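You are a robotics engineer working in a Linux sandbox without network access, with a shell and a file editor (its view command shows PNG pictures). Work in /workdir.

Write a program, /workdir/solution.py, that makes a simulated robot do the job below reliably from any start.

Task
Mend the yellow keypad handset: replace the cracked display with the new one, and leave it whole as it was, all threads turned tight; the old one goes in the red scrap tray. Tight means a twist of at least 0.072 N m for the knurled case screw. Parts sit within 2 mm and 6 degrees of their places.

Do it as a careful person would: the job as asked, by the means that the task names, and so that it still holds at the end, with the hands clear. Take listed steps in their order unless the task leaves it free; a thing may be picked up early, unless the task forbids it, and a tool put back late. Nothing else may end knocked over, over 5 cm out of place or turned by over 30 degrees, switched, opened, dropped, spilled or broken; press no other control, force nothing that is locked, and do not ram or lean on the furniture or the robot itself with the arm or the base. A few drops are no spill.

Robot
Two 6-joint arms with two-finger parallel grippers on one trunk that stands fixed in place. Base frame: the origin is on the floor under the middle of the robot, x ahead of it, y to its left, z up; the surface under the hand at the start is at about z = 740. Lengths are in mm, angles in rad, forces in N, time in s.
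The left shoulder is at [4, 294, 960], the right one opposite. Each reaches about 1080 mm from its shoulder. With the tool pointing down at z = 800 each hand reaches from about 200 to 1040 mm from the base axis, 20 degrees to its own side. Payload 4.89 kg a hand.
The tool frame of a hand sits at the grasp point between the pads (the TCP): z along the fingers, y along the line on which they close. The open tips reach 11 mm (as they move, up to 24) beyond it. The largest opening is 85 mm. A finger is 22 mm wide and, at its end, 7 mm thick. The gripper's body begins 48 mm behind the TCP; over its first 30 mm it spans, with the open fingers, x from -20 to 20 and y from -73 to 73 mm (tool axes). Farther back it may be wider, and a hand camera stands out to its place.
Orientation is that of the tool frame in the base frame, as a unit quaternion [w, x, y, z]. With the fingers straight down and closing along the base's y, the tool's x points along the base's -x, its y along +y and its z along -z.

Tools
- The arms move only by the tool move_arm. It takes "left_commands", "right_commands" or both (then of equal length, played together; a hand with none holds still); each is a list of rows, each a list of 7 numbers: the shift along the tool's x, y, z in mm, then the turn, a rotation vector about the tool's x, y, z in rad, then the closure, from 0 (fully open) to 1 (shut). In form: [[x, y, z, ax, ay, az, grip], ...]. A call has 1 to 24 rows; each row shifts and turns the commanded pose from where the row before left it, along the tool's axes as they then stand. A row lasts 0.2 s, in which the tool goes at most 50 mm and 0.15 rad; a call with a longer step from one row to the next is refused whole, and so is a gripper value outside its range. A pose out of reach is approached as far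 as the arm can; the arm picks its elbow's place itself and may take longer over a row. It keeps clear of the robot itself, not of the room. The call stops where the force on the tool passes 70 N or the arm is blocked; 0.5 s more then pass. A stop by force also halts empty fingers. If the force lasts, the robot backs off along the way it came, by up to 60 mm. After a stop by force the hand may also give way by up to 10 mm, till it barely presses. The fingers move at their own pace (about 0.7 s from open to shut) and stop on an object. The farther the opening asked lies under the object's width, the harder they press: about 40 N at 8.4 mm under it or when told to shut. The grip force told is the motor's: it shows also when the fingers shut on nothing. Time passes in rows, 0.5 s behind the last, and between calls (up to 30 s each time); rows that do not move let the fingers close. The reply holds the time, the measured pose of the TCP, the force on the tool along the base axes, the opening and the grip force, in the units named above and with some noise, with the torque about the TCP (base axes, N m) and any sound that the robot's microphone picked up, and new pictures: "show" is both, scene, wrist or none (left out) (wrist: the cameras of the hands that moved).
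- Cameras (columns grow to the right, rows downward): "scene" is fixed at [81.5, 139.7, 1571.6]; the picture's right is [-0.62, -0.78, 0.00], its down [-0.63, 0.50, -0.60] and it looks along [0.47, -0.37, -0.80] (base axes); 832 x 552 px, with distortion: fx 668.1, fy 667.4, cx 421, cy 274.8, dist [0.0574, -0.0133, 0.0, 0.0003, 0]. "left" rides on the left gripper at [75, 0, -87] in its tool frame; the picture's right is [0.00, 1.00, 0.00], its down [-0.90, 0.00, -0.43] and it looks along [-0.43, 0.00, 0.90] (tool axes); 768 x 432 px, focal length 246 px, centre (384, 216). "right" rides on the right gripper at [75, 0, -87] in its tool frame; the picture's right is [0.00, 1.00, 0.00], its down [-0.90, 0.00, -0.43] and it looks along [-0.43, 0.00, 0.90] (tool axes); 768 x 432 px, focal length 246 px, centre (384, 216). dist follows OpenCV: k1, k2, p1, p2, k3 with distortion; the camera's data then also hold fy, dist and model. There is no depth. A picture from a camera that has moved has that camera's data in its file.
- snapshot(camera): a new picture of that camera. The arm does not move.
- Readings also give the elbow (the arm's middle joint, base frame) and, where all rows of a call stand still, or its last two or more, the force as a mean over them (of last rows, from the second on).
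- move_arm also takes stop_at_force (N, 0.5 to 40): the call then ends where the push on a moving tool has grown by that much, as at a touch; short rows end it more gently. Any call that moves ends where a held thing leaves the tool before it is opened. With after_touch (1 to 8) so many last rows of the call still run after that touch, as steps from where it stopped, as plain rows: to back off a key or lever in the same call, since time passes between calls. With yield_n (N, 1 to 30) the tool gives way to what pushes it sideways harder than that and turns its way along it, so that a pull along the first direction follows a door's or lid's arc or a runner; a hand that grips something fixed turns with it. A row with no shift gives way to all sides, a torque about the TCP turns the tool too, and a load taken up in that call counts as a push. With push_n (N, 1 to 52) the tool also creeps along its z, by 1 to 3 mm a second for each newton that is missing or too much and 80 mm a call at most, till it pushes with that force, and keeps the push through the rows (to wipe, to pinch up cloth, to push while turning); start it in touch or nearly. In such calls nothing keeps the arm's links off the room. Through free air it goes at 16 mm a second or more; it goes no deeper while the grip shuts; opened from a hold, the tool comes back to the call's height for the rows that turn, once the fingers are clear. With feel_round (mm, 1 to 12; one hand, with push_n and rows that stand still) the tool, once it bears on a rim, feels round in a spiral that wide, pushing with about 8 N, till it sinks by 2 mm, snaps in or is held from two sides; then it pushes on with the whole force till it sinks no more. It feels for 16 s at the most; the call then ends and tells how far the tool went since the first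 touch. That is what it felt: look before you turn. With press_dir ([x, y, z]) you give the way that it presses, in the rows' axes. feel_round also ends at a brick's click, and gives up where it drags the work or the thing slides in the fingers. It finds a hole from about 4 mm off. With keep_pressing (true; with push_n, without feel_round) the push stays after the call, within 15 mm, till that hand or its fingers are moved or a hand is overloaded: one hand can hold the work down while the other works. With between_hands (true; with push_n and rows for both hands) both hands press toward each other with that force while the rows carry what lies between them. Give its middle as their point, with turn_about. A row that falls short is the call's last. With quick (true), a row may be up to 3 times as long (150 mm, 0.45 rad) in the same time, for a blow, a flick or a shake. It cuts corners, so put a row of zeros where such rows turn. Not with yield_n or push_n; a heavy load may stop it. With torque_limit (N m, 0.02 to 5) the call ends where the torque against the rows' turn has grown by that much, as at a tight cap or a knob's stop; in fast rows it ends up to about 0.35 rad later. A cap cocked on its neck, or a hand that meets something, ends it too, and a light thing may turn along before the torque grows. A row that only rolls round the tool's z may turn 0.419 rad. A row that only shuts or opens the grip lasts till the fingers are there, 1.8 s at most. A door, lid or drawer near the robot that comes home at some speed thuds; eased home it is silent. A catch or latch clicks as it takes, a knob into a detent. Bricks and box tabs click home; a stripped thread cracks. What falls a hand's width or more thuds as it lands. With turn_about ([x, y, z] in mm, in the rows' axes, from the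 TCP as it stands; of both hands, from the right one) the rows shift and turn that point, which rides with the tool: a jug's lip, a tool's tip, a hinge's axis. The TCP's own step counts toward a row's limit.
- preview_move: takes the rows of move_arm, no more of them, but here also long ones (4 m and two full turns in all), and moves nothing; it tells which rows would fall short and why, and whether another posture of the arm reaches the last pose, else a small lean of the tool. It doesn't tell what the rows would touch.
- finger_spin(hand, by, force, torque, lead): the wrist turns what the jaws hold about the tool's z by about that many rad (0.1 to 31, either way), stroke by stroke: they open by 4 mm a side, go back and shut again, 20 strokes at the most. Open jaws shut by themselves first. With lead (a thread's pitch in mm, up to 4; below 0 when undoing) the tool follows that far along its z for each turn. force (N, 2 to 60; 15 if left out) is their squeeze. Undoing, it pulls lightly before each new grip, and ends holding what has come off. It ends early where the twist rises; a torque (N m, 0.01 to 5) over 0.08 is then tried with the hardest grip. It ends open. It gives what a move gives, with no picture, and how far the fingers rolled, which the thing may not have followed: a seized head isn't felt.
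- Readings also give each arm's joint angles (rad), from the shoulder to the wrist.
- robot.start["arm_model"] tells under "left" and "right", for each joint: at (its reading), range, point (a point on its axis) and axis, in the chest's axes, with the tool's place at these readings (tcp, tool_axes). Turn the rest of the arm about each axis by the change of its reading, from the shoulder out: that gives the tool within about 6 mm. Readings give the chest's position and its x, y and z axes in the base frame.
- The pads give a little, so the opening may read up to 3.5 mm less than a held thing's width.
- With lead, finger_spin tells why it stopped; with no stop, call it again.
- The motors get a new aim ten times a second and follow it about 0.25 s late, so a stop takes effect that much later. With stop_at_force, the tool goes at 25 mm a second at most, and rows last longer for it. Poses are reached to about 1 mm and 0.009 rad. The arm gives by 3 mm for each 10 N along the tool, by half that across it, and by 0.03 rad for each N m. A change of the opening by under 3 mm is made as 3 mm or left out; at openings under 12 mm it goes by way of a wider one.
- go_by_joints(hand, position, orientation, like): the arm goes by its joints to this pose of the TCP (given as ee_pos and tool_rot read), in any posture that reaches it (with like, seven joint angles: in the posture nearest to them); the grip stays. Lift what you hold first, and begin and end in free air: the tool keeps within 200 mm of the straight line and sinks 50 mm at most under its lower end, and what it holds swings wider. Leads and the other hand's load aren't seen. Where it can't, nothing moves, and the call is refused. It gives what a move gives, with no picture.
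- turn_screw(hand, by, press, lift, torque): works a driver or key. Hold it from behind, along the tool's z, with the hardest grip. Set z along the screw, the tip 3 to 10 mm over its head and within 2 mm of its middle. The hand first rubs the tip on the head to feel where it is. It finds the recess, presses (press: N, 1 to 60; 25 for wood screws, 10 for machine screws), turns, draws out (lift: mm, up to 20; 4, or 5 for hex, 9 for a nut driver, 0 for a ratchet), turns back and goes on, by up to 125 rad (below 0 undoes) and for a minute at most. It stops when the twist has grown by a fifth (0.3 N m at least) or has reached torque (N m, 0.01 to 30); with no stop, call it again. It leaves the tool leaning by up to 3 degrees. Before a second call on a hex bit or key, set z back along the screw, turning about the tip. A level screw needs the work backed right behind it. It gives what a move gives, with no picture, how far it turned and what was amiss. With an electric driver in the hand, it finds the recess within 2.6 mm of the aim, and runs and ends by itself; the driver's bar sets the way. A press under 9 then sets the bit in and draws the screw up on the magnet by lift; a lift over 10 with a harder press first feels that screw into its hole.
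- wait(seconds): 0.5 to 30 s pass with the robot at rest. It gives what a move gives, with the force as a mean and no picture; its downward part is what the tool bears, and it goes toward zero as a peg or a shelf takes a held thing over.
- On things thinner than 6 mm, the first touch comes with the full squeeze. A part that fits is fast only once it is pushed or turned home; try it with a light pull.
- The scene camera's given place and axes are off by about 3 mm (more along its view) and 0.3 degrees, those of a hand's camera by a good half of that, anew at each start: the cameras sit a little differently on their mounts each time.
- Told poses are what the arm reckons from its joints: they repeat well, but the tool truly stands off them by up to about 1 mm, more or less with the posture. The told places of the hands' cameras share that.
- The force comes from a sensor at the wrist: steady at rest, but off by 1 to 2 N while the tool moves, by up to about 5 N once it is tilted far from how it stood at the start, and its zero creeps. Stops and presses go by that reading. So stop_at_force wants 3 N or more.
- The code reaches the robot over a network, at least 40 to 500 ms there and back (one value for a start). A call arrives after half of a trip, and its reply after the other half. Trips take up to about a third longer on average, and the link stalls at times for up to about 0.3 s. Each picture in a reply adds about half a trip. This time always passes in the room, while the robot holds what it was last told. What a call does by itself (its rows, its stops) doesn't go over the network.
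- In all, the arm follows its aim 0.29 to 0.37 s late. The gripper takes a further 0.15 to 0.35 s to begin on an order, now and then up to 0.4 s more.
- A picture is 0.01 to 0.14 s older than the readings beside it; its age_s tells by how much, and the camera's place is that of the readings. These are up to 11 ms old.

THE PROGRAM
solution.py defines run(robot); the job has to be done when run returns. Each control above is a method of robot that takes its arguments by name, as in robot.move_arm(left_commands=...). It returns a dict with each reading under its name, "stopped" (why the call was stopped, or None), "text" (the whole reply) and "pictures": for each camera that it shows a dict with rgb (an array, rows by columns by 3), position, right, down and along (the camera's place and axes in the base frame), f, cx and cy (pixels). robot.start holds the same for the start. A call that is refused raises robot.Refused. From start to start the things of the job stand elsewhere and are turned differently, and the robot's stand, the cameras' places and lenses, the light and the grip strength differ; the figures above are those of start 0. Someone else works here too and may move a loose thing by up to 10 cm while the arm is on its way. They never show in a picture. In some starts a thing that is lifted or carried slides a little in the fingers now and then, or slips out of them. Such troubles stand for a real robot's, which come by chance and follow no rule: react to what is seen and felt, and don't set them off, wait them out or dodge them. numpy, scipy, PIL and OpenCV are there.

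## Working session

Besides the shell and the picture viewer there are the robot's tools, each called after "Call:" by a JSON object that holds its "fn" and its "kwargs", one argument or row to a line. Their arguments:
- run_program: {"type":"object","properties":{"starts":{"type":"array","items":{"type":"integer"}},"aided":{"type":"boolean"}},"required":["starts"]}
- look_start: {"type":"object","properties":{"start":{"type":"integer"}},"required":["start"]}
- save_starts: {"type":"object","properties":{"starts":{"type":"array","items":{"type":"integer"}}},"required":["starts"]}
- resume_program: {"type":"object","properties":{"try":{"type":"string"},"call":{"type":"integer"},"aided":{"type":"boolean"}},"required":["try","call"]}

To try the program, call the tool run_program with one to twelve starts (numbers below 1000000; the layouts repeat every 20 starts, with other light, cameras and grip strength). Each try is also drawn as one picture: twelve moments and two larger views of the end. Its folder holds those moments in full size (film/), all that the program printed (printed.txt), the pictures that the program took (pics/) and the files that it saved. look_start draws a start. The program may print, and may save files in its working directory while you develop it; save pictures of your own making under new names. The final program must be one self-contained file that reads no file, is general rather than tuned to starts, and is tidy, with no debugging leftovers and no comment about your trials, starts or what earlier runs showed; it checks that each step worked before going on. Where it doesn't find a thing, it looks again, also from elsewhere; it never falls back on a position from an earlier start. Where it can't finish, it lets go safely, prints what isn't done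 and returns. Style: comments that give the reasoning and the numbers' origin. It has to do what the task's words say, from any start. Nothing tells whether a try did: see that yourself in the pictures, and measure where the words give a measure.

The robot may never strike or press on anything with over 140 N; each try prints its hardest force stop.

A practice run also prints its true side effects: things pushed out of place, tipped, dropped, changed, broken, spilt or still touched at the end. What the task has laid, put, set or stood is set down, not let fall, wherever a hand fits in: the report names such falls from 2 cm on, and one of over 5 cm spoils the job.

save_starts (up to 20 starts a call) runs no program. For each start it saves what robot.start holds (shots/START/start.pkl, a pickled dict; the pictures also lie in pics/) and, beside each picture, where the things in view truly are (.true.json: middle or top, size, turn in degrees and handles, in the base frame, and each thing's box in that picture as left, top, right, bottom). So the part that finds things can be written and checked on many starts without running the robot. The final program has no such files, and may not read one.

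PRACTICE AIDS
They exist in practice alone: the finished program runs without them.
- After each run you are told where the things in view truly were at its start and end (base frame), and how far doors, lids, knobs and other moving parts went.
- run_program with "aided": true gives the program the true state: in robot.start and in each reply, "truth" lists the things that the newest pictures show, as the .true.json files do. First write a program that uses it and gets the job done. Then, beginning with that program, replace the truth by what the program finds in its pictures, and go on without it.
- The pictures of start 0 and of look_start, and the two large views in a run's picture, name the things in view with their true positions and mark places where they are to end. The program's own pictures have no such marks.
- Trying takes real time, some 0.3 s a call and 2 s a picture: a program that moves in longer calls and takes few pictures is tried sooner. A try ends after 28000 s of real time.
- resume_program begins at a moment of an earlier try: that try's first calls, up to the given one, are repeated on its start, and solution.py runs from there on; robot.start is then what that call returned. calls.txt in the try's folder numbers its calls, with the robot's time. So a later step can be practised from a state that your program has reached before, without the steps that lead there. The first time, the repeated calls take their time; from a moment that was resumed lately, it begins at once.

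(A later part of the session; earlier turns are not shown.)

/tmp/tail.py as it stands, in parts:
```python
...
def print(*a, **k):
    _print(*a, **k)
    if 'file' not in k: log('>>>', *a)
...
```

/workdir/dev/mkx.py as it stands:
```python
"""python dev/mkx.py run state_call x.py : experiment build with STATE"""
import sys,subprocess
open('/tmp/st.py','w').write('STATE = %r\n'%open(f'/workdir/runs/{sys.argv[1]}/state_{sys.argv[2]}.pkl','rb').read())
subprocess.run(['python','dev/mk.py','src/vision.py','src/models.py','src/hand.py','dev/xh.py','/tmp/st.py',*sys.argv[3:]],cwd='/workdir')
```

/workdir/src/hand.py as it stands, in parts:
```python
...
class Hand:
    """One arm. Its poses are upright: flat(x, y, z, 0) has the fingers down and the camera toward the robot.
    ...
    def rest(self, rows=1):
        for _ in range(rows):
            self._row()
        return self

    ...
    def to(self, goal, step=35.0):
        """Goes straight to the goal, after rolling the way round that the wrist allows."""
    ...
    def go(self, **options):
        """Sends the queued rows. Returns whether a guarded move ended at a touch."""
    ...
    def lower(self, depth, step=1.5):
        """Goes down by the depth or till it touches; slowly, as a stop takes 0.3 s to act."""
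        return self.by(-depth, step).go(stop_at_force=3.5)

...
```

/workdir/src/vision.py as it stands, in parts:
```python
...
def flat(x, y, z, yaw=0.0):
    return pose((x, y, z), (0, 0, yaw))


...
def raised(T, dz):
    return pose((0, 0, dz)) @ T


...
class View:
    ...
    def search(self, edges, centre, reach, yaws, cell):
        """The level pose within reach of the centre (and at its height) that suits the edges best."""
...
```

```bash
cd /workdir && python - <<'E'
import re,glob,numpy as np
for f in sorted(glob.glob('runs/0[12]*/debug.txt')):
    L=open(f).read().split('\n'); last=''
    first=True
    for l in L:
        if ' PIC ' in l: last=l; first=True
        m=re.search(r"fit (\w+) \['IN_PADS'\].*q=([\d.]+) d=\[(.*)\]",l)
        if m and first:
            first=False
            d=[float(x) for x in m.group(3).replace('|','').split()]
            if float(m.group(2))<0.6 or np.linalg.norm(d[:3])>1.5 or abs(d[4])>20: print(f.split('/')[1],last[:50],m.group(1),m.group(2),d)
    for l in L:
        if l.startswith('>>>') and not any(k in l for k in ('put ','sits','enter','done','twist')): print('   ',f.split('/')[1],l[:150])
E
```

```text
    012_start22 >>> new display: the fingers missed the new display
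    012_start22 >>> new display: the fingers missed the new display
    012_start22 >>> new display: the fingers missed the new display
    012_start22 >>> new display: the fingers missed the new display
    012_start22 >>> new display: the fingers missed the new display
    013_start22 >>> w 0 0.0 touch True tcp-top 23.80 formula 24.14 F [-0.34  0.31  2.95]
    013_start22 >>> w 14 14.1 touch True tcp-top 24.20 formula 24.31 F [-0.56  0.51  2.62]
    013_start22 >>> w 26 26.0 touch True tcp-top 23.80 formula 23.77 F [-0.16  0.41  2.77]
    013_start22 >>> w 36 36.1 touch True tcp-top 22.80 formula 22.83 F [-0.13 -0.05  2.96]
    013_start22 >>> board w 44 44.0 touch True tcp-top 21.80 formula 21.73 F [-0.25  0.3   2.64]
    013_start22 >>> board w 56 56.1 touch True tcp-top 19.80 formula 19.47 F [-0.15 -0.07  2.96]
    013_start22 >>> board w 70 70.0 touch True tcp-top 16.20 formula 15.78 F [-0.56 -0.2   2.57]
    014_start22 >>> 1.9 closed 35.6 775.8 [-0.07  0.76  0.82]
    014_start22 >>> 1.9 later 35.6 775.9 [-0.23  1.24  0.4 ]
    014_start22 >>> 0.5 closed 36.1 775.2 [-0.17  1.13  1.3 ]
    014_start22 >>> 0.5 later 36.1 775.2 [0.21 1.2  2.34]
    014_start22 >>> 1.2 closed 36.1 775.6 [-0.03  0.49  0.36]
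    014_start22 >>> 1.2 later 36.1 775.7 [-0.04  0.64  0.75]
    014_start22 >>> 1.9 closed 36.1 775.9 [-0.13  0.26  0.87]
    014_start22 >>> 1.9 later 36.1 775.9 [-0.07  0.19  1.06]
    015_start22 >>> tips 0.0 real -0.3 dy 0 ask 35.5 closed 44.0 773.6 [-0.24  0.29  0.36]
    015_start22 >>> tips 0.6 real 0.7 dy 0 ask 35.5 closed 44.0 774.7 [-0.04  0.62  0.14]
    015_start22 >>> tips 0.6 real 1.4 dy 0.6 ask 35.5 closed 44.0 775.2 [-0.26  0.75  1.46]
    015_start22 >>> tips 1.0 real 1.1 dy 0 ask 35.5 closed 44.0 775.0 [0.2  0.22 0.3 ]
    015_start22 >>> tips 1.0 real 1.4 dy 0.6 ask 35.5 closed 44.0 775.3 [0.13 0.35 0.68]
    015_start22 >>> tips 1.0 real 1.1 dy -0.6 ask 35.5 closed 44.0 775.0 [-0.15  0.24  0.65]
    015_start22 >>> tips 1.0 real 0.8 dy 0 ask 35.5 closed 44.0 774.7 [0.07 0.14 0.2 ]
    015_start22 >>> tips 1.3 real 2.0 dy 0 ask 35.5 closed 36.1 776.3 [-0.22  0.85  2.23]
    015_start22 >>> tips 1.3 real 1.2 dy 0.6 ask 35.5 closed 44.0 775.1 [-0.12  0.13  0.46]
    015_start22 >>> tips 1.6 real 1.8 dy 0 ask 41 closed 40.7 775.6 [0.06 0.29 0.66]
    015_start22 >>> tips 1.9 real 1.7 dy 0 ask 41 closed 40.7 775.4 [-0.26  0.12  0.65]
    015_start22 >>> tips 1.6 real 1.7 dy 0 ask 35.5 closed 36.1 775.4 [-0.23  0.23  0.77]
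    015_start22 >>> tips 1.9 real 0.7 dy 0 ask 41 closed 40.7 774.9 [-0.11  0.08  1.46]
    015_start22 >>> tips 2.3 real -2.0 dy 0 ask 41 closed 41.1 773.9 [-0.69 -0.63  3.82]
    018_start22 >>> first 2.899 -0.01 [-0.6 -0.2  3. ] 802.1 [161.0]
    018_start22 >>> stroke 8.804 0.01 [ 0.4 -0.1  0.3] 799.8 [-178.0]
    018_start22 >>> stroke 14.709 0.0 [0.1 0.1 2.7] 800.1 [-156.0]
    018_start22 >>> stroke 20.61 0.0 [-2.4 -1.7  3.5] 800.2 [-135.0]
    018_start22 >>> stroke 26.522 0.0 [0.1 0.2 0.4] 799.5 [-114.0]
    018_start22 >>>   step 27.2 [-0.01, 0.0] [-0.4  0.   2.4] [-154.0]
    018_start22 >>>   step 27.9 [0.0, -0.02] [-0.4  0.3  2.6] [166.0]
    018_start22 >>>   step 28.6 [0.0, -0.03] [0.2 0.1 3.3] [126.0]
    018_start22 >>>   step 29.3 [-0.01, 0.0] [-0.6  0.5  3.7] [86.0]
    018_start22 >>>   step 30.0 [-0.02, 0.02] [-0.2  0.3  3.3] [46.0]
    018_start22 >>>   step 30.7 [-0.01, -0.01] [0.  0.5 3. ] [5.0]
    018_start22 >>>   step 31.4 [0.02, 0.1] [-0.1  0.6  2.2] [-32.0]
    018_start22 >>>   step 32.1 [0.15, 0.13] [-0.4  0.5  3.5] [-44.0]
    018_start22 >>>   step 32.8 [0.13, 0.12] [-0.3  0.3  2.7] [-45.0]
    018_start22 >>>   step 33.5 [0.09, 0.11] [ 0.1 -0.1  3.4] [-46.0]
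    018_start22 >>>   step 34.2 [0.12, 0.08] [-0.1  0.5  0.3] [-47.0]
    018_start22 >>>   step 34.9 [0.14, 0.15] [0.2 0.8 0.4] [-48.0]
    018_start22 >>>   step 35.6 [0.15, 0.13] [0.4 0.6 0.2] [-50.0]
    018_start22 >>>   step 36.3 [0.11, 0.1] [0.3 0.2 0.2] [-51.0]
    018_start22 >>>   step 37.0 [0.12, 0.09] [0.3 0.  0.2] [-51.0]
    018_start22 >>>   step 37.7 [0.07, 0.09] [0.5 0.3 0.1] [-52.0]
    018_start22 >>> loosen from [-52.0]
    018_start22 >>>   loosen 0 [-0.11, -0.14, -0.1, -0.11] [-50.0]
    018_start22 >>>   loosen 1 [-0.12, -0.16, -0.12, -0.1] [-47.0]
    018_start22 >>>   loosen 2 [-0.12, -0.15, -0.13, -0.13] [-41.0]
    018_start22 >>>   loosen 3 [-0.12, -0.11, -0.07, -0.11] [-27.0]
    018_start22 >>>   loosen 4 [-0.05, -0.08, -0.05, -0.01] [-13.0]
    018_start22 >>>   again [0.06, 0.07, 0.1] [-0.1  0.6  3.8] [-30.0]
    018_start22 >>>   again [0.09, 0.15, 0.11] [0.2 0.2 3.7] [-40.0]
    018_start22 >>>   again [0.15, 0.11, 0.1] [0.1 0.4 3. ] [-44.0]
    018_start22 >>>   again [0.11, 0.1, 0.11] [-0.4  0.1  0.4] [-46.0]
    018_start22 >>>   again [0.13, 0.15, 0.08] [-0.2 -0.5  0.8] [-47.0]
    018_start22 >>>   again [0.09, 0.12, 0.12] [-0.7  2.5  1.1] [-49.0]
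    018_start22 >>>   again [0.07, 0.04, 0.06] [-1.3 10.9  2.8] [-49.0]
    018_start22 >>>   again [0.06, 0.02, 0.01] [-1.4 17.9  6.4] [-49.0]
    018_start22 >>>   fast -0.03 [-49.0]
019_start26 #76 PIC look<bring<put<move<open_case RETAINER_EDGES 0.40 [0.25, 0.27, -0.32, 0.0, -3.0, 5.0]
    019_start26 >>> cracked display: stopped in row 4 (right hand): the held thing left the tool; the commanded pose is now the measured one
    020_start23 >>> cracked display: stopped in row 1 (right hand): the held thing left the tool; the commanded pose is now the measured one
    020_start27 >>> cracked display: stopped in row 1 (right hand): the held thing left the tool; the commanded pose is now the measured one
    020_start27 >>> cracked display: the fingers missed the cracked display
    020_start27 >>> cracked display: the fingers missed the cracked display
    020_start27 >>> cracked display: the fingers missed the cracked display
    020_start27 >>> cracked display: the fingers missed the cracked display
    021_start27 >>> touch body h=0.44 w 46.0 F [0.51 0.38 2.6 ]
    021_start27 >>> touch black mid h=1.84 w 46.0 F [0.67 0.6  2.35]
    021_start27 >>> touch white h=0.50 w 46.4 F [0.56 0.77 2.23]
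    021_start27 >>> touch both h=1.64 w 46.0 F [0.76 0.63 2.29]
    021_start27 >>> touch display h=4.10 w 30.0 F [0.78 0.3  2.42]
    021_start27 >>> touch black end h=2.90 w 46.4 F [ 0.73 -0.13  2.43]
    021_start27 >>> touch white h=0.50 w 46.4 F [1.79 1.61 3.7 ]
    021_start27 >>> touch body h=0.24 w 46.0 F [0.94 0.39 2.4 ]
    022_start27 >>> white, one finger h=0.10 w 60.4 F [1.92 1.87 1.95] y 23.13354820924418
    022_start27 >>> tips 2.11 under 2.0 x 0: closed dz 1.5 w 42.8 Fz 2.5; lifted w 42.4; shaken w 42.4 inhand [0.24 -0.13 -0.35 | 2 4 0] q 0.29
    022_start27 >>> tips 2.11 under 4.0 x 0: closed dz 2.4 w 40.8 Fz 4.7; lifted w 40.4; shaken w 40.4 inhand [-0.52 -0.13 -0.43 | 9 11 0] q 0.30
    022_start27 >>> tips 2.41 under 8.5 x 0: closed dz 2.9 w 35.6 Fz 4.7; lifted w 35.6; shaken w 35.6 inhand [-0.20 -0.04 -0.07 | 2 15 -0] q 0.28
    022_start27 >>> tips 1.81 under 2.0 x 0: closed dz 0.4 w 44.4 Fz 0.4; lifted w 44.4; shaken w 44.4 inhand [0.19 -0.07 0.07 | -0 -0 -0] q 0.85
    022_start27 >>> tips 1.91 under 4.0 x 0: closed dz 2.3 w 40.8 Fz 5.1; lifted w 40.4; shaken w 40.4 inhand [-0.17 0.36 -0.39 | -4 15 -1] q 0.32
    022_start27 >>> tips 1.51 under 8.5 x 0: closed dz 0.6 w 44.0 Fz 1.5; lifted w 44.0; shaken w 44.0 inhand [-0.36 -0.22 -0.64 | 1 -3 1] q 0.90
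    022_start27 >>> tips 2.91 under 2.0 x 0: closed dz 0.9 w 42.4 Fz 1.6; lifted w 42.4; shaken w 42.4 inhand [-0.19 -0.38 -0.83 | 1 43 1] q 0.30
    022_start27 >>> tips 1.31 under 8.5 x 0: closed dz 0.7 w 44.0 Fz 2.3; lifted w 44.0; shaken w 44.0 inhand [-0.87 -0.32 -0.37 | -4 -4 1] q 0.86
    022_start27 >>> tips 1.41 under 3.0 x 0: closed dz 0.7 w 44.0 Fz 1.9; lifted w 44.0; shaken w 44.0 inhand [-0.07 -0.43 -0.81 | 3 7 1] q 0.94
    023_start27 >>> mishap the fingers missed the cracked display
    023_start27 >>> mishap stopped in row 1 (right hand): the held thing left the tool; the commanded pose is now the measured one
    023_start27 >>> picked [0.02 0.00 -22.24 | 0 0 0] tips 0.51 44.0
    023_start27 >>> mishap stopped in row 1 (right hand): the held thing left the tool; the commanded pose is now the measured one
    023_start27 >>> picked [-0.58 0.00 -22.84 | 0 0 0] tips 1.11 44.0
    023_start27 >>> mishap the fingers missed the cracked display
    024_start27 >>> th 20 corner [20.91  0.62  0.67] touch False: closed dz 0.1 w 44.0 F [1.11 0.78 0.91]; lifted w 44.0; shaken w 44.0 inhand [-0.02 -0.10 -0.49 | -1
    024_start27 >>> th 20 corner [19.89  0.04  1.16] touch False: closed dz 0.1 w 44.0 F [0.96 0.86 1.2 ]; lifted w 44.0; shaken w 44.0 inhand [-0.21 -0.20 -0.19 | 5 
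    024_start27 >>> th 20 corner [19.24  0.07  0.56] touch False: closed dz 0.2 w 44.0 F [1.24 1.17 1.13]; lifted w 44.0; shaken w 44.0 inhand [-0.44 0.05 -0.01 | 0 -
    024_start27 >>> th 20 corner [21.02  0.1   0.35] touch False: closed dz 0.4 w 44.0 F [1.15 1.04 1.26]; lifted w 44.0; shaken w 44.0 inhand [-0.71 -0.07 -0.10 | 0 
    024_start27 >>> th 20 corner [20.39  0.11  1.56] touch False: closed dz 0.2 w 44.0 F [1.11 1.23 1.13]; lifted w 44.0; shaken w 44.0 inhand [-0.34 0.12 0.14 | 1 -2
    024_start27 >>> th 30 corner [19.25  0.45  0.43] touch False: closed dz 0.1 w 44.0 F [1.05 1.19 1.57]; lifted w 44.0; shaken w 44.0 inhand [-0.76 0.34 0.28 | -3 -
    024_start27 >>> th 15 corner [21.18  0.14  0.1 ] touch False: closed dz 0.3 w 44.0 F [1.06 0.71 1.12]; lifted w 44.0; shaken w 44.0 inhand [0.12 -0.30 -0.83 | -2 
    024_start27 >>> th 20 corner [20.38  0.26 -0.04] touch False: closed dz 0.6 w 44.0 F [1.08 0.73 1.54]; lifted w 44.0; shaken w 44.0 inhand [-0.18 0.59 -0.08 | 4 -
026_start28 #63 PIC look<bring<enter<park<take_out_screws SCREW_EDGES 0.70 [2.14, 0.19, 0.19, -0.0, 1.0, 0.0]
026_start28 #68 PIC look<bring<enter<park<take_out_screws SCREW_EDGES 0.77 [1.56, 0.2, 0.18, -0.0, 0.0, 0.0]
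026_start30 #57 PIC look<bring<enter<park<take_out_screws SCREW_EDGES 1.00 [1.87, -0.11, -0.04, 0.0, 2.0, 0.0]
    026_start30 >>> lower screw: stopped in row 6 (right hand): the held thing left the tool; the commanded pose is now the measured one
    026_start32 >>> lower screw: stopped in row 21 (right hand): the arm was blocked (hand on something outside); the commanded pose is now the measured one
    026_start32 >>> lower screw: stopped in row 4 (right hand): the force on the tool passed its limit at 97 N (the readings are from after the stop); the commanded p
    026_start32 >>> lower screw: stopped in row 4 (right hand): the force on the tool passed its limit at 80 N (the readings are from after the stop); the commanded p
026_start33 #57 PIC look<bring<enter<park<take_out_screws SCREW_EDGES 0.76 [1.79, 0.38, 0.21, -0.0, 0.0, -0.0]
026_start33 #62 PIC look<bring<enter<park<take_out_screws SCREW_EDGES 0.88 [1.55, 0.45, 0.12, -0.0, 1.0, 0.0]
    026_start33 >>> retainer: it does not sit right yet
026_start35 #75 PIC look<bring<put<move<open_case COVER_EDGES 0.84 [0.31, -0.58, -3.75, 1.0, 1.0, 1.0]
    026_start36 >>> lower screw: stopped in row 21 (right hand): the force on the tool passed its limit at 98 N (the readings are from after the stop); the commanded 
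    026_start36 >>> lower screw: stopped in row 4 (right hand): the force on the tool passed its limit at 70 N (the readings are from after the stop); the commanded p
    026_start36 >>> lower screw: stopped in row 4 (right hand): the force on the tool passed its limit at 80 N (the readings are from after the stop); the commanded p
026_start37 #196 PIC look<bring<enter<fasten<fasten_screws SCREW_EDGES 0.93 [1.99, 0.65, 0.18, -0.0, 1.0, -0.0]
026_start37 #203 PIC look<bring<enter<park<fasten SCREW_EDGES 0.79 [-1.41, 0.68, -0.37, -0.0, 0.0, 0.0]
026_start37 #222 PIC look<bring<enter<fasten<fasten_screws SCREW_EDGES 0.82 [1.87, 0.66, 0.18, -0.0, 1.0, 0.0]
026_start37 #229 PIC look<bring<enter<park<fasten SCREW_EDGES 0.76 [-1.54, 0.66, -0.36, -0.0, 0.0, 0.0]
026_start37 #248 PIC look<bring<enter<fasten<fasten_screws SCREW_EDGES 0.86 [1.64, 0.69, 0.21, -0.0, 0.0, 0.0]
026_start37 #255 PIC look<bring<enter<park<fasten SCREW_EDGES 1.00 [-1.35, 0.75, -0.4, -0.0, 1.0, 0.0]
026_start37 #274 PIC look<bring<enter<fasten<fasten_screws SCREW_EDGES 0.93 [1.8, 0.73, 0.05, -0.0, 1.0, -0.0]
026_start37 #281 PIC look<bring<enter<park<fasten SCREW_EDGES 0.76 [-1.77, 0.57, -0.38, -0.0, 0.0, 0.0]
    026_start37 >>> upper screw: the upper screw has slid off the wrist's axis
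    026_start37 >>> upper screw: the upper screw has slid off the wrist's axis
    026_start37 >>> upper screw: the upper screw has slid off the wrist's axis
    026_start37 >>> upper screw: the upper screw has slid off the wrist's axis
    026_start38 >>> new display: the fingers missed the new display
```

```bash
cd /workdir && cat > /tmp/x.py <<'E'
def run(robot):
    hand = Hand(robot, 'right'); hand.closure = 1.0
    c = np.array([673.0, -210.4, 820])
    hand.to(flat(*c, -np.pi/2)).rest().go()
    def trial(name, n, f):
        out = []
        for k in range(n):
            g = flat(*(c + (0.15 * k, 0, 0)), -np.pi/2); f(g); out.append(hand.at[:3, 3] - hand.aim[:3, 3])
        out = np.array(out); print(name, 'mean', out.mean(0), 'sd', out.std(0)); print(out.T)
    trial('updown3', 14, lambda g: hand.to(raised(g, 3)).to(g).rest().go())
    trial('updown3 fine', 14, lambda g: hand.to(raised(g, 3)).to(g, 1.5).rest().go())
    trial('updown1.5', 14, lambda g: hand.to(raised(g, 1.5)).to(g).rest().go())
    trial('updown10', 14, lambda g: hand.to(raised(g, 10)).to(g).rest().go())
    trial('updown10 fine', 14, lambda g: hand.to(raised(g, 10)).to(raised(g, 1.5)).to(g).rest().go())
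    def guarded(g):
        hand.to(raised(g, 4)).go(); hand.lower(4, 1.0)
    trial('guarded', 14, guarded)
E
python dev/mkx.py 026_start34 142 /tmp/x.py
```

```text
(no output)
```

Call:
{"fn": "resume_program", "kwargs": {
  "try": "026_start34",
  "call": 151
}}

```text
start 34: the program ran to its end; ended at 454 s after 99 calls; force stops 0; side effects: kp screw0 is still touched; picture: runs/042_start34/film.png
truly, at the start (base frame, mm): new display middle [611.0, -93.0, 754.0], turned -95.0 degrees; display retainer middle [735.0, -210.0, 765.0], turned -90.0 degrees; keypad middle [707.0, -210.0, 771.0], turned -90.0 degrees; yellow front cover middle [735.0, -210.0, 768.0], turned -90.0 degrees; knurled case screw middle [674.0, -210.0, 774.0], turned -90.0 degrees; knurled case screw middle [796.0, -210.0, 774.0], turned -90.0 degrees; cracked display middle [755.0, -210.0, 764.0], turned -90.0 degrees; red scrap tray top [775.0, -390.0, 744.0], turned -90.0 degrees; processor shield middle [615.0, 159.0, 754.0], turned -90.0 degrees; vibration motor middle [615.0, 211.0, 755.0], turned -90.0 degrees; zoom camera middle [670.0, 159.0, 754.0], turned -90.0 degrees; wide camera middle [670.0, 211.0, 754.0], turned -90.0 degrees; charging port module middle [615.0, 263.0, 755.0], turned -90.0 degrees; sim holder middle [670.0, 263.0, 754.0], turned -90.0 degrees; lens ring middle [725.0, 211.0, 754.0], turned -90.0 degrees; screw block middle [635.0, -360.0, 746.0], turned -90.0 degrees
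truly, at the end (base frame, mm): new display middle [755.0, -210.0, 764.0], turned -89.0 degrees; display retainer middle [735.0, -210.0, 765.0], turned -90.0 degrees; keypad middle [707.0, -210.0, 771.0], turned -90.0 degrees; earpiece capsule middle [781.0, -210.0, 769.0], turned -90.0 degrees; yellow front cover middle [735.0, -210.0, 768.0], turned -90.0 degrees; knurled case screw middle [676.0, -211.0, 796.0], turned -128.0 degrees; knurled case screw middle [634.0, -339.0, 753.0], turned -36.0 degrees; cracked display middle [775.0, -390.0, 746.0], turned -90.0 degrees; red scrap tray top [775.0, -390.0, 744.0], turned -90.0 degrees; handset body middle [735.0, -210.0, 762.0], turned -90.0 degrees; screw block middle [634.0, -359.0, 746.0], turned -91.0 degrees; spares board middle [715.0, -42.0, 749.0], turned -95.0 degrees; red scrap tray middle [775.0, -390.0, 751.0], turned -90.0 degrees; repair leaflet middle [990.0, -157.0, 873.0], turned -92.0 degrees; speaker module middle [615.0, 315.0, 755.0], turned -90.0 degrees; charging port module middle [615.0, 263.0, 755.0], turned -90.0 degrees
updown3 mean [ 0.56 -0.24  0.21] sd [0.3  0.28 0.27]
[[ 0.4   0.9   0.6   0.4   0.4   0.3   0.6   1.3   0.9   0.7   0.3   0.1   0.5   0.4 ]
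 [-0.38 -0.08 -0.08 -0.08  0.02  0.02 -0.88 -0.48 -0.48 -0.48 -0.38 -0.28  0.12  0.12]
 [ 0.5  -0.1   0.3   0.    0.6   0.1   0.    0.5   0.1   0.1  -0.1  -0.1   0.7   0.3 ]]
updown3 fine mean [ 0.64 -0.09  0.17] sd [0.25 0.38 0.19]
[[ 0.7   0.4   0.2   1.    0.7   0.6   0.7   0.6   0.3   1.1   0.9   0.8   0.5   0.4 ]
 [-0.38 -0.28 -0.28  0.22  0.22  0.22 -0.68 -0.68 -0.68  0.22  0.22  0.22  0.22  0.22]
 [-0.2   0.3   0.2   0.4   0.4   0.3   0.   -0.1  -0.1   0.2   0.2   0.2   0.3   0.3 ]]
updown1.5 mean [ 0.41 -0.09  0.28] sd [0.35 0.32 0.33]
[[ 0.7   0.5   0.3   0.5   0.3   0.2   0.6   0.5   0.3   0.1  -0.1  -0.2   1.1   0.9 ]
 [ 0.12  0.12  0.12 -0.68 -0.68 -0.68  0.12  0.12  0.12  0.12  0.12  0.02 -0.08 -0.08]
 [ 0.6   0.6   0.6  -0.2  -0.2  -0.5   0.5   0.3   0.3   0.4   0.4   0.4   0.3   0.4 ]]
updown10 mean [ 0.39 -0.05  0.19] sd [0.31 0.19 0.32]
[[ 0.7   0.4   0.1   1.1   0.4   0.1   0.3   0.3   0.2   0.1  -0.1   0.6   0.7   0.6 ]
 [ 0.12 -0.08 -0.08 -0.28 -0.18 -0.18  0.32  0.12 -0.08 -0.18 -0.18  0.32 -0.18 -0.18]
 [ 0.    0.4   0.5  -0.7   0.2   0.4   0.    0.1   0.1   0.    0.1   0.7   0.3   0.5 ]]
updown10 fine mean [ 0.41 -0.1   0.09] sd [0.23 0.2  0.31]
[[ 0.7   0.3   0.5   0.7   0.3   0.2   0.8   0.6   0.4  -0.    0.6   0.3   0.3   0.1 ]
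 [-0.08 -0.08 -0.38  0.02  0.02 -0.08  0.02  0.02 -0.08  0.02 -0.48 -0.48  0.12  0.12]
 [ 0.3   0.6   0.3  -0.3  -0.1   0.5  -0.2  -0.2   0.1   0.2   0.    0.5  -0.4  -0.1 ]]
guarded mean [ 0.68 -0.12  0.11] sd [0.31 0.31 0.25]
[[ 0.6   0.7   0.3   0.4   0.4   0.3   0.7   0.7   1.4   1.2   0.9   0.8   0.6   0.5 ]
 [ 0.12  0.12  0.02  0.22  0.22  0.02 -0.78 -0.78 -0.08 -0.18 -0.18 -0.08  0.02 -0.28]
 [ 0.3   0.3  -0.2   0.1  -0.3   0.    0.2   0.    0.3   0.4   0.6  -0.2   0.1  -0.1 ]]
```

```bash
cd /workdir && grep -n -B12 -A22 '>>> lower screw: stopped' runs/026_start30/debug.txt | sed -e 's/; cked display.*//' -e 's/new display.*cover[^;]*;//' | cut -c1-230; echo; grep -n -B8 -A10 '^#75 PIC' runs/026_start35/debug.txt | cut -c1-200
```

```text
307-#146 t=300.4 locate<take_screw<fasten n=9 [536.00 -410.70 812.20 | 0 -0 6] F=[-0.4, -0.6, 0.1] Tz=0.0 w=22.4 ff=0.0 q7=-0.271 
308-#147 PIC look<look<locate<take_screw<fasten
309-      truth:  d case screw 536,-430,746 y58 t0; d case screw 535,-390,746 y58 t0
310-      fit BLOCK_EDGES ['LEVEL'] [535.76 -410.36 739.85 | -0 -0 3] q=1.00 d=[-0.08 0.14 -0.01 | -0 -0 -1]
311-#148 t=301.8 locate<take_screw<fasten n=3 [536.60 -430.30 812.00 | 0 -0 6] F=[0.1, -0.5, 0.2] Tz=0.0 w=22.4 ff=0.0 q7=-0.312 
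312-#149 PIC look<look<locate<take_screw<fasten
313-      truth:  d case screw 536,-430,746 y58 t0; d case screw 535,-390,746 y58 t0
314-      fit SCREW_EDGES ['LEVEL'] [536.39 -430.64 751.85 | 0 -0 3] q=1.00 d=[-0.07 -0.06 -0.01 | 0 -0 0]
315-#150 t=303.6 take_screw<fasten<fasten_screws n=5 [536.20 -430.90 785.40 | 2 7 -1571] F=[-0.1, -0.3, 0.1] Tz=0.0 w=22.4 ff=0.0 q7=1.262 
316-#151 t=305.0 lower<take_screw<fasten<fasten_screws n=3 [536.30 -430.70 777.20 | 2 4 -1568] F=[-0.1, -0.7, 0.8] Tz=0.0 w=22.4 ff=0.1 q7=1.257 
317-#152 t=308.9 take_screw<fasten<fasten_screws n=7 [536.20 -430.70 777.30 | 0 4 0] F=[0.2, -0.6, 0.6] Tz=0.01 w=13.6 ff=33.7 q7=-0.307 
318-#153 t=310.4 bring<enter<fasten n=14 [536.20 -430.80 808.70 | -2 2 0] F=[-0.3, 0.4, 0.1] Tz=0.0 w=0.0 ff=27.2 q7=-0.307 ['stopped in row 6 (right hand): the held thing left the tool; the commanded pose is now the measured one'
319:>>> lower screw: stopped in row 6 (right hand): the held thing left the tool; the commanded pose is now the measured one
320-#154 t=313.1 locate<take_screw<fasten n=6 [535.60 -410.30 811.50 | 0 4 0] F=[0.2, -0.7, -0.3] Tz=0.0 w=22.0 ff=0.1 q7=-0.264 
321-#155 PIC look<look<locate<take_screw<fasten
322-      truth:  d case screw 536,-430,746 y59 t0; d case screw 536,-390,746 y59 t0
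323-      fit BLOCK_EDGES ['LEVEL'] [536.14 -410.61 739.88 | -0 -0 10] q=1.00 d=[0.38 -0.25 0.01 | -0 -0 7]
324-#156 t=314.5 locate<take_screw<fasten n=3 [536.60 -431.10 811.80 | 0 4 8] F=[-0.3, -0.1, 0.2] Tz=0.01 w=22.0 ff=0.0 q7=-0.316 
325-#157 PIC look<look<locate<take_screw<fasten
326-      truth:  d case screw 536,-430,746 y59 t0; d case screw 536,-390,746 y59 t0
327-      fit SCREW_EDGES ['LEVEL'] [537.09 -430.87 751.86 | 0 -0 7] q=1.00 d=[0.42 0.23 -0.01 | 0 -0 0]
328-#158 t=316.3 take_screw<fasten<fasten_screws n=5 [537.00 -430.60 785.40 | 2 4 -1568] F=[0.3, -1.2, 0.3] Tz=0.01 w=22.0 ff=0.1 q7=1.258 
329-#159 t=317.5 lower<take_screw<fasten<fasten_screws n=3 [537.20 -430.80 777.10 | 2 4 -1564] F=[-0.4, -1.3, 0.9] Tz=0.01 w=22.0 ff=0.0 q7=1.255 
330-#160 t=321.4 take_screw<fasten<fasten_screws n=7 [537.10 -430.80 777.20 | 0 4 10] F=[-0.3, -0.3, 0.7] Tz=0.01 w=13.6 ff=34.0 q7=-0.316 
331-#161 t=324.7 bring<enter<fasten n=13 [574.00 -261.10 811.80 | 4 2 0] F=[-0.3, -1.2, 0.1] Tz=0.0 w=13.6 ff=34.2 q7=0.047 
332-#162 PIC look<bring<enter<fasten<fasten_screws
333-      truth:  d case screw 574,-261,781 y60 t0; d case screw 536,-390,746 y60 t0
334-      fit SCREW_EDGES ['IN_PADS'] [574.88 -261.29 786.44 | 4 3 0] q=0.81 d=[0.93 -0.29 -0.01 | 0 1 -0]
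335-      fit COVER_EDGES ['LEVEL'] [635.23 -260.56 761.86 | -0 0 5] q=0.78 d=[0.01 0.21 0.00 | -0 0 3]
336-      fit COVER_EDGES ['LEVEL'] [634.90 -257.19 761.87 | 0 -0 70] q=0.51 d=[-0.36 -0.38 0.01 | 0 -0 -33]
337-#163 t=326.3 dab<enter<fasten<fasten_screws n=3 [574.20 -253.80 809.70 | 2 2 0] F=[0.0, -1.1, 0.2] Tz=0.0 w=13.6 ff=33.9 q7=0.061 
338-#164 t=328.2 lower<dab<enter<fasten n=9 [574.10 -254.00 803.90 | 2 2 0] F=[0.1, -0.7, 0.3] Tz=0.01 w=13.6 ff=34.0 q7=0.061 ['stopped in row 7 (right hand): the force on the tool changed by as much as was asked; the commanded p
339-#165 t=329.4 press<dab<enter<fasten n=3 [574.10 -254.20 803.80 | 2 2 0] F=[-0.13, -1.37, 3.11] Tz=0.0 w=13.6 ff=34.4 q7=0.061 
340->>>    enter [  0.     0.   -25.34] [  0.93  -0.29 -25.36] [  0.     0.   -24.44]
341-#166 t=330.7 dab<enter<fasten<fasten_screws n=3 [574.50 -260.60 806.70 | 2 2 0] F=[-0.4, -0.5, 0.1] Tz=-0.01 w=13.6 ff=33.4 q7=0.047 

117-#70 PIC look<look<locate<pick<move
118-      truth: new display 573,-112,752 y12 t0; lay retainer 685,-211,762 y0 t0; keypad 657,-211,767 y0 t0; iece capsule 732,-211,767 y0 t0;  front cover 685,-210,762 y0 t0; d case screw 584,-381,74
119-      fit COVER_EDGES ['LEVEL'] [683.86 -211.31 761.79 | -0 -0 -0] q=0.97 d=[-0.30 -0.64 -0.07 | -0 -0 0]
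120-      fit COVER_EDGES ['LEVEL'] [683.97 -211.31 761.77 | -0 0 3141] q=0.56 d=[-0.11 -0.00 -0.02 | 0 -0 -0]
121-#71 t=191.7 pick<move<open_case n=3 [684.40 -211.80 791.20 | -2 0 -2] F=[0.0, -0.7, 0.0] Tz=0.02 w=68.7 ff=0.0 q7=0.12 
122-#72 t=193.0 lower<pick<move<open_case n=3 [684.20 -211.70 783.60 | -2 0 -2] F=[0.4, 0.2, 0.3] Tz=0.02 w=68.7 ff=0.1 q7=0.12 
123-#73 t=195.1 pick<move<open_case n=1 [684.40 -210.60 784.00 | 4 0 -2] F=[0.45, 1.84, 1.35] Tz=-0.01 w=57.9 ff=38.9 q7=0.119 
124-#74 t=198.8 bring<put<move n=15 [701.90 25.40 800.30 | 0 4 210] F=[0.6, -0.3, 0.1] Tz=0.0 w=57.9 ff=39.6 q7=0.223 
125:#75 PIC look<bring<put<move<open_case
126-      truth: new display 573,-112,752 y12 t0; lay retainer 685,-210,762 y0 t0; keypad 657,-210,767 y0 t0;  front cover 702,25,774 y12 t0; d case screw 584,-381,746 y29 t0; d case screw 585,-341,74
127-      fit COVER_EDGES ['IN_PADS'] [701.70 24.77 774.35 | 0 5 211] q=0.84 d=[0.31 -0.58 -3.75 | 1 1 1]
128-      fit BOARD_EDGES ['LEVEL'] [657.17 -33.19 739.89 | -0 -0 211] q=1.00 d=[0.45 1.60 0.03 | -0 -0 -1]
129-      fit BOARD_EDGES ['LEVEL'] [657.27 -33.23 739.91 | 0 -0 -2932] q=0.45 d=[-0.09 0.06 0.02 | -0 0 -2]
130-#76 t=200.5 put<move<open_case n=4 [701.30 27.80 787.80 | 0 4 208] F=[0.5, -0.9, -0.1] Tz=0.02 w=57.9 ff=39.5 q7=0.229 
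131-#77 t=203.5 lower<put<move<open_case n=11 [701.40 27.80 775.00 | 0 -2 208] F=[-0.4, -0.1, 0.9] Tz=0.02 w=57.9 ff=38.9 q7=0.23 ['stopped in row 11 (right hand): the force on the tool changed by as 
132-#78 t=204.8 press<put<move<open_case n=3 [701.40 27.80 775.00 | -2 -2 208] F=[-0.74, -0.3, 2.01] Tz=0.0 w=57.9 ff=38.9 q7=0.23 
133->>>    put cover [ 0.79 -0.2   0.19 -0.   -0.   -0.  ]
134-#79 t=207.3 locate<sits<move n=7 [700.90 26.90 812.40 | -2 -4 208] F=[0.0, -0.2, -0.1] Tz=0.0 w=69.3 ff=0.0 q7=0.229 
135-#80 PIC look<look<locate<sits<move
```

```bash
cd /workdir && python - <<'E'
import re,glob,numpy as np
from collections import defaultdict
Q=defaultdict(list)
for f in sorted(glob.glob('runs/026*/debug.txt'))+sorted(glob.glob('runs/019*/debug.txt')):
    cur=None; best={}
    for l in open(f).read().split('\n')+['#0 PIC end']:
        if ' PIC ' in l:
            for k,v in best.items(): Q[k,cur].append(v)
            best={}; cur='<'.join([w for w in l.split('PIC ')[1].split('<') if w!='look'][:2])
        m=re.search(r"fit (\w+) \['LEVEL'\].*q=([\d.]+)",l)
        if m: best[m.group(1)]=max(best.get(m.group(1),0),float(m.group(2)))
for k in sorted(Q): print(k,len(Q[k]),np.sort(Q[k])[:5].round(2),np.median(Q[k]))
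E
```

```text
('564', 'gauge') 4 [0.64 0.79 0.91 0.92] 0.8500000000000001
('564', 'survey') 4 [0.92 0.92 0.96 0.96] 0.94
('564', 'survey<find_handset') 12 [0.85 0.87 0.88 0.89 0.89] 0.91
('BLOCK_EDGES', 'bring<enter') 31 [1. 1. 1. 1. 1.] 1.0
('BLOCK_EDGES', 'enter<stow') 7 [0.56 1.   1.   1.   1.  ] 1.0
('BLOCK_EDGES', 'locate<take_screw') 30 [1. 1. 1. 1. 1.] 1.0
('BLOCK_EDGES', 'survey') 4 [1. 1. 1. 1.] 1.0
('BLOCK_EDGES', 'survey<find_fixtures') 12 [0.53 0.53 1.   1.   1.  ] 1.0
('BOARD_EDGES', 'bring<put') 26 [0.77 0.78 0.79 0.79 0.81] 0.835
('BOARD_EDGES', 'survey') 4 [0.88 0.99 0.99 0.99] 0.99
('BOARD_EDGES', 'survey<find_fixtures') 12 [0.97 0.98 0.98 0.98 0.99] 0.99
('BODY_EDGES', 'bring<put') 19 [0.78 0.81 0.84 0.84 0.86] 0.9
('BODY_EDGES', 'locate<sits') 13 [0.77 0.79 0.8  0.83 0.84] 0.89
('COVER_EDGES', 'bring<enter') 28 [0.58 0.62 0.63 0.63 0.64] 0.8200000000000001
('COVER_EDGES', 'enter<fasten') 6 [0.8  0.86 0.9  0.99 0.99] 0.9450000000000001
('COVER_EDGES', 'locate<pick') 26 [0.92 0.93 0.93 0.93 0.93] 0.975
('COVER_EDGES', 'locate<sits') 26 [0.93 0.93 0.93 0.93 0.94] 0.97
('COVER_EDGES', 'unscrew<stow') 7 [0.83 0.88 0.89 0.9  0.98] 0.9
('COVER_EDGES', 'unscrew<take_out_screws') 22 [0.82 0.82 0.83 0.85 0.87] 0.895
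('DISPLAY_EDGES', 'locate<pick') 29 [0.75 0.75 0.79 0.79 0.79] 0.87
('DISPLAY_EDGES', 'locate<sits') 26 [0.76 0.77 0.77 0.81 0.81] 0.885
('EARPIECE_EDGES', 'locate<sits') 13 [0.68 0.7  0.71 0.73 0.74] 0.74
('KEYPAD_EDGES', 'locate<sits') 13 [0.89 0.92 0.93 0.95 0.96] 0.97
('RETAINER_EDGES', 'locate<pick') 27 [0.83 0.83 0.87 0.88 0.88] 0.93
('RETAINER_EDGES', 'locate<sits') 27 [0.81 0.88 0.88 0.88 0.89] 0.94
('SCREW_EDGES', 'locate<take_screw') 30 [1. 1. 1. 1. 1.] 1.0
('SCREW_EDGES', 'park<fasten') 4 [1. 1. 1. 1.] 1.0
('SCREW_EDGES', 'park<take_out_screws') 20 [1. 1. 1. 1. 1.] 1.0
('SCREW_EDGES', 'stow<take_out_screws') 6 [0.97 1.   1.   1.   1.  ] 1.0
('SHELL_EDGES', 'bring<put') 15 [0.84 0.86 0.87 0.87 0.87] 0.87
('SHELL_EDGES', 'locate<sits') 40 [0.69 0.69 0.72 0.72 0.73] 0.81
('TRAY_EDGES', 'bring<put') 15 [0.64 0.84 0.87 0.88 0.92] 0.96
('TRAY_EDGES', 'survey') 4 [0.56 0.75 0.79 0.84] 0.77
('TRAY_EDGES', 'survey<find_fixtures') 12 [0.69 0.73 0.76 0.87 0.88] 0.89
```

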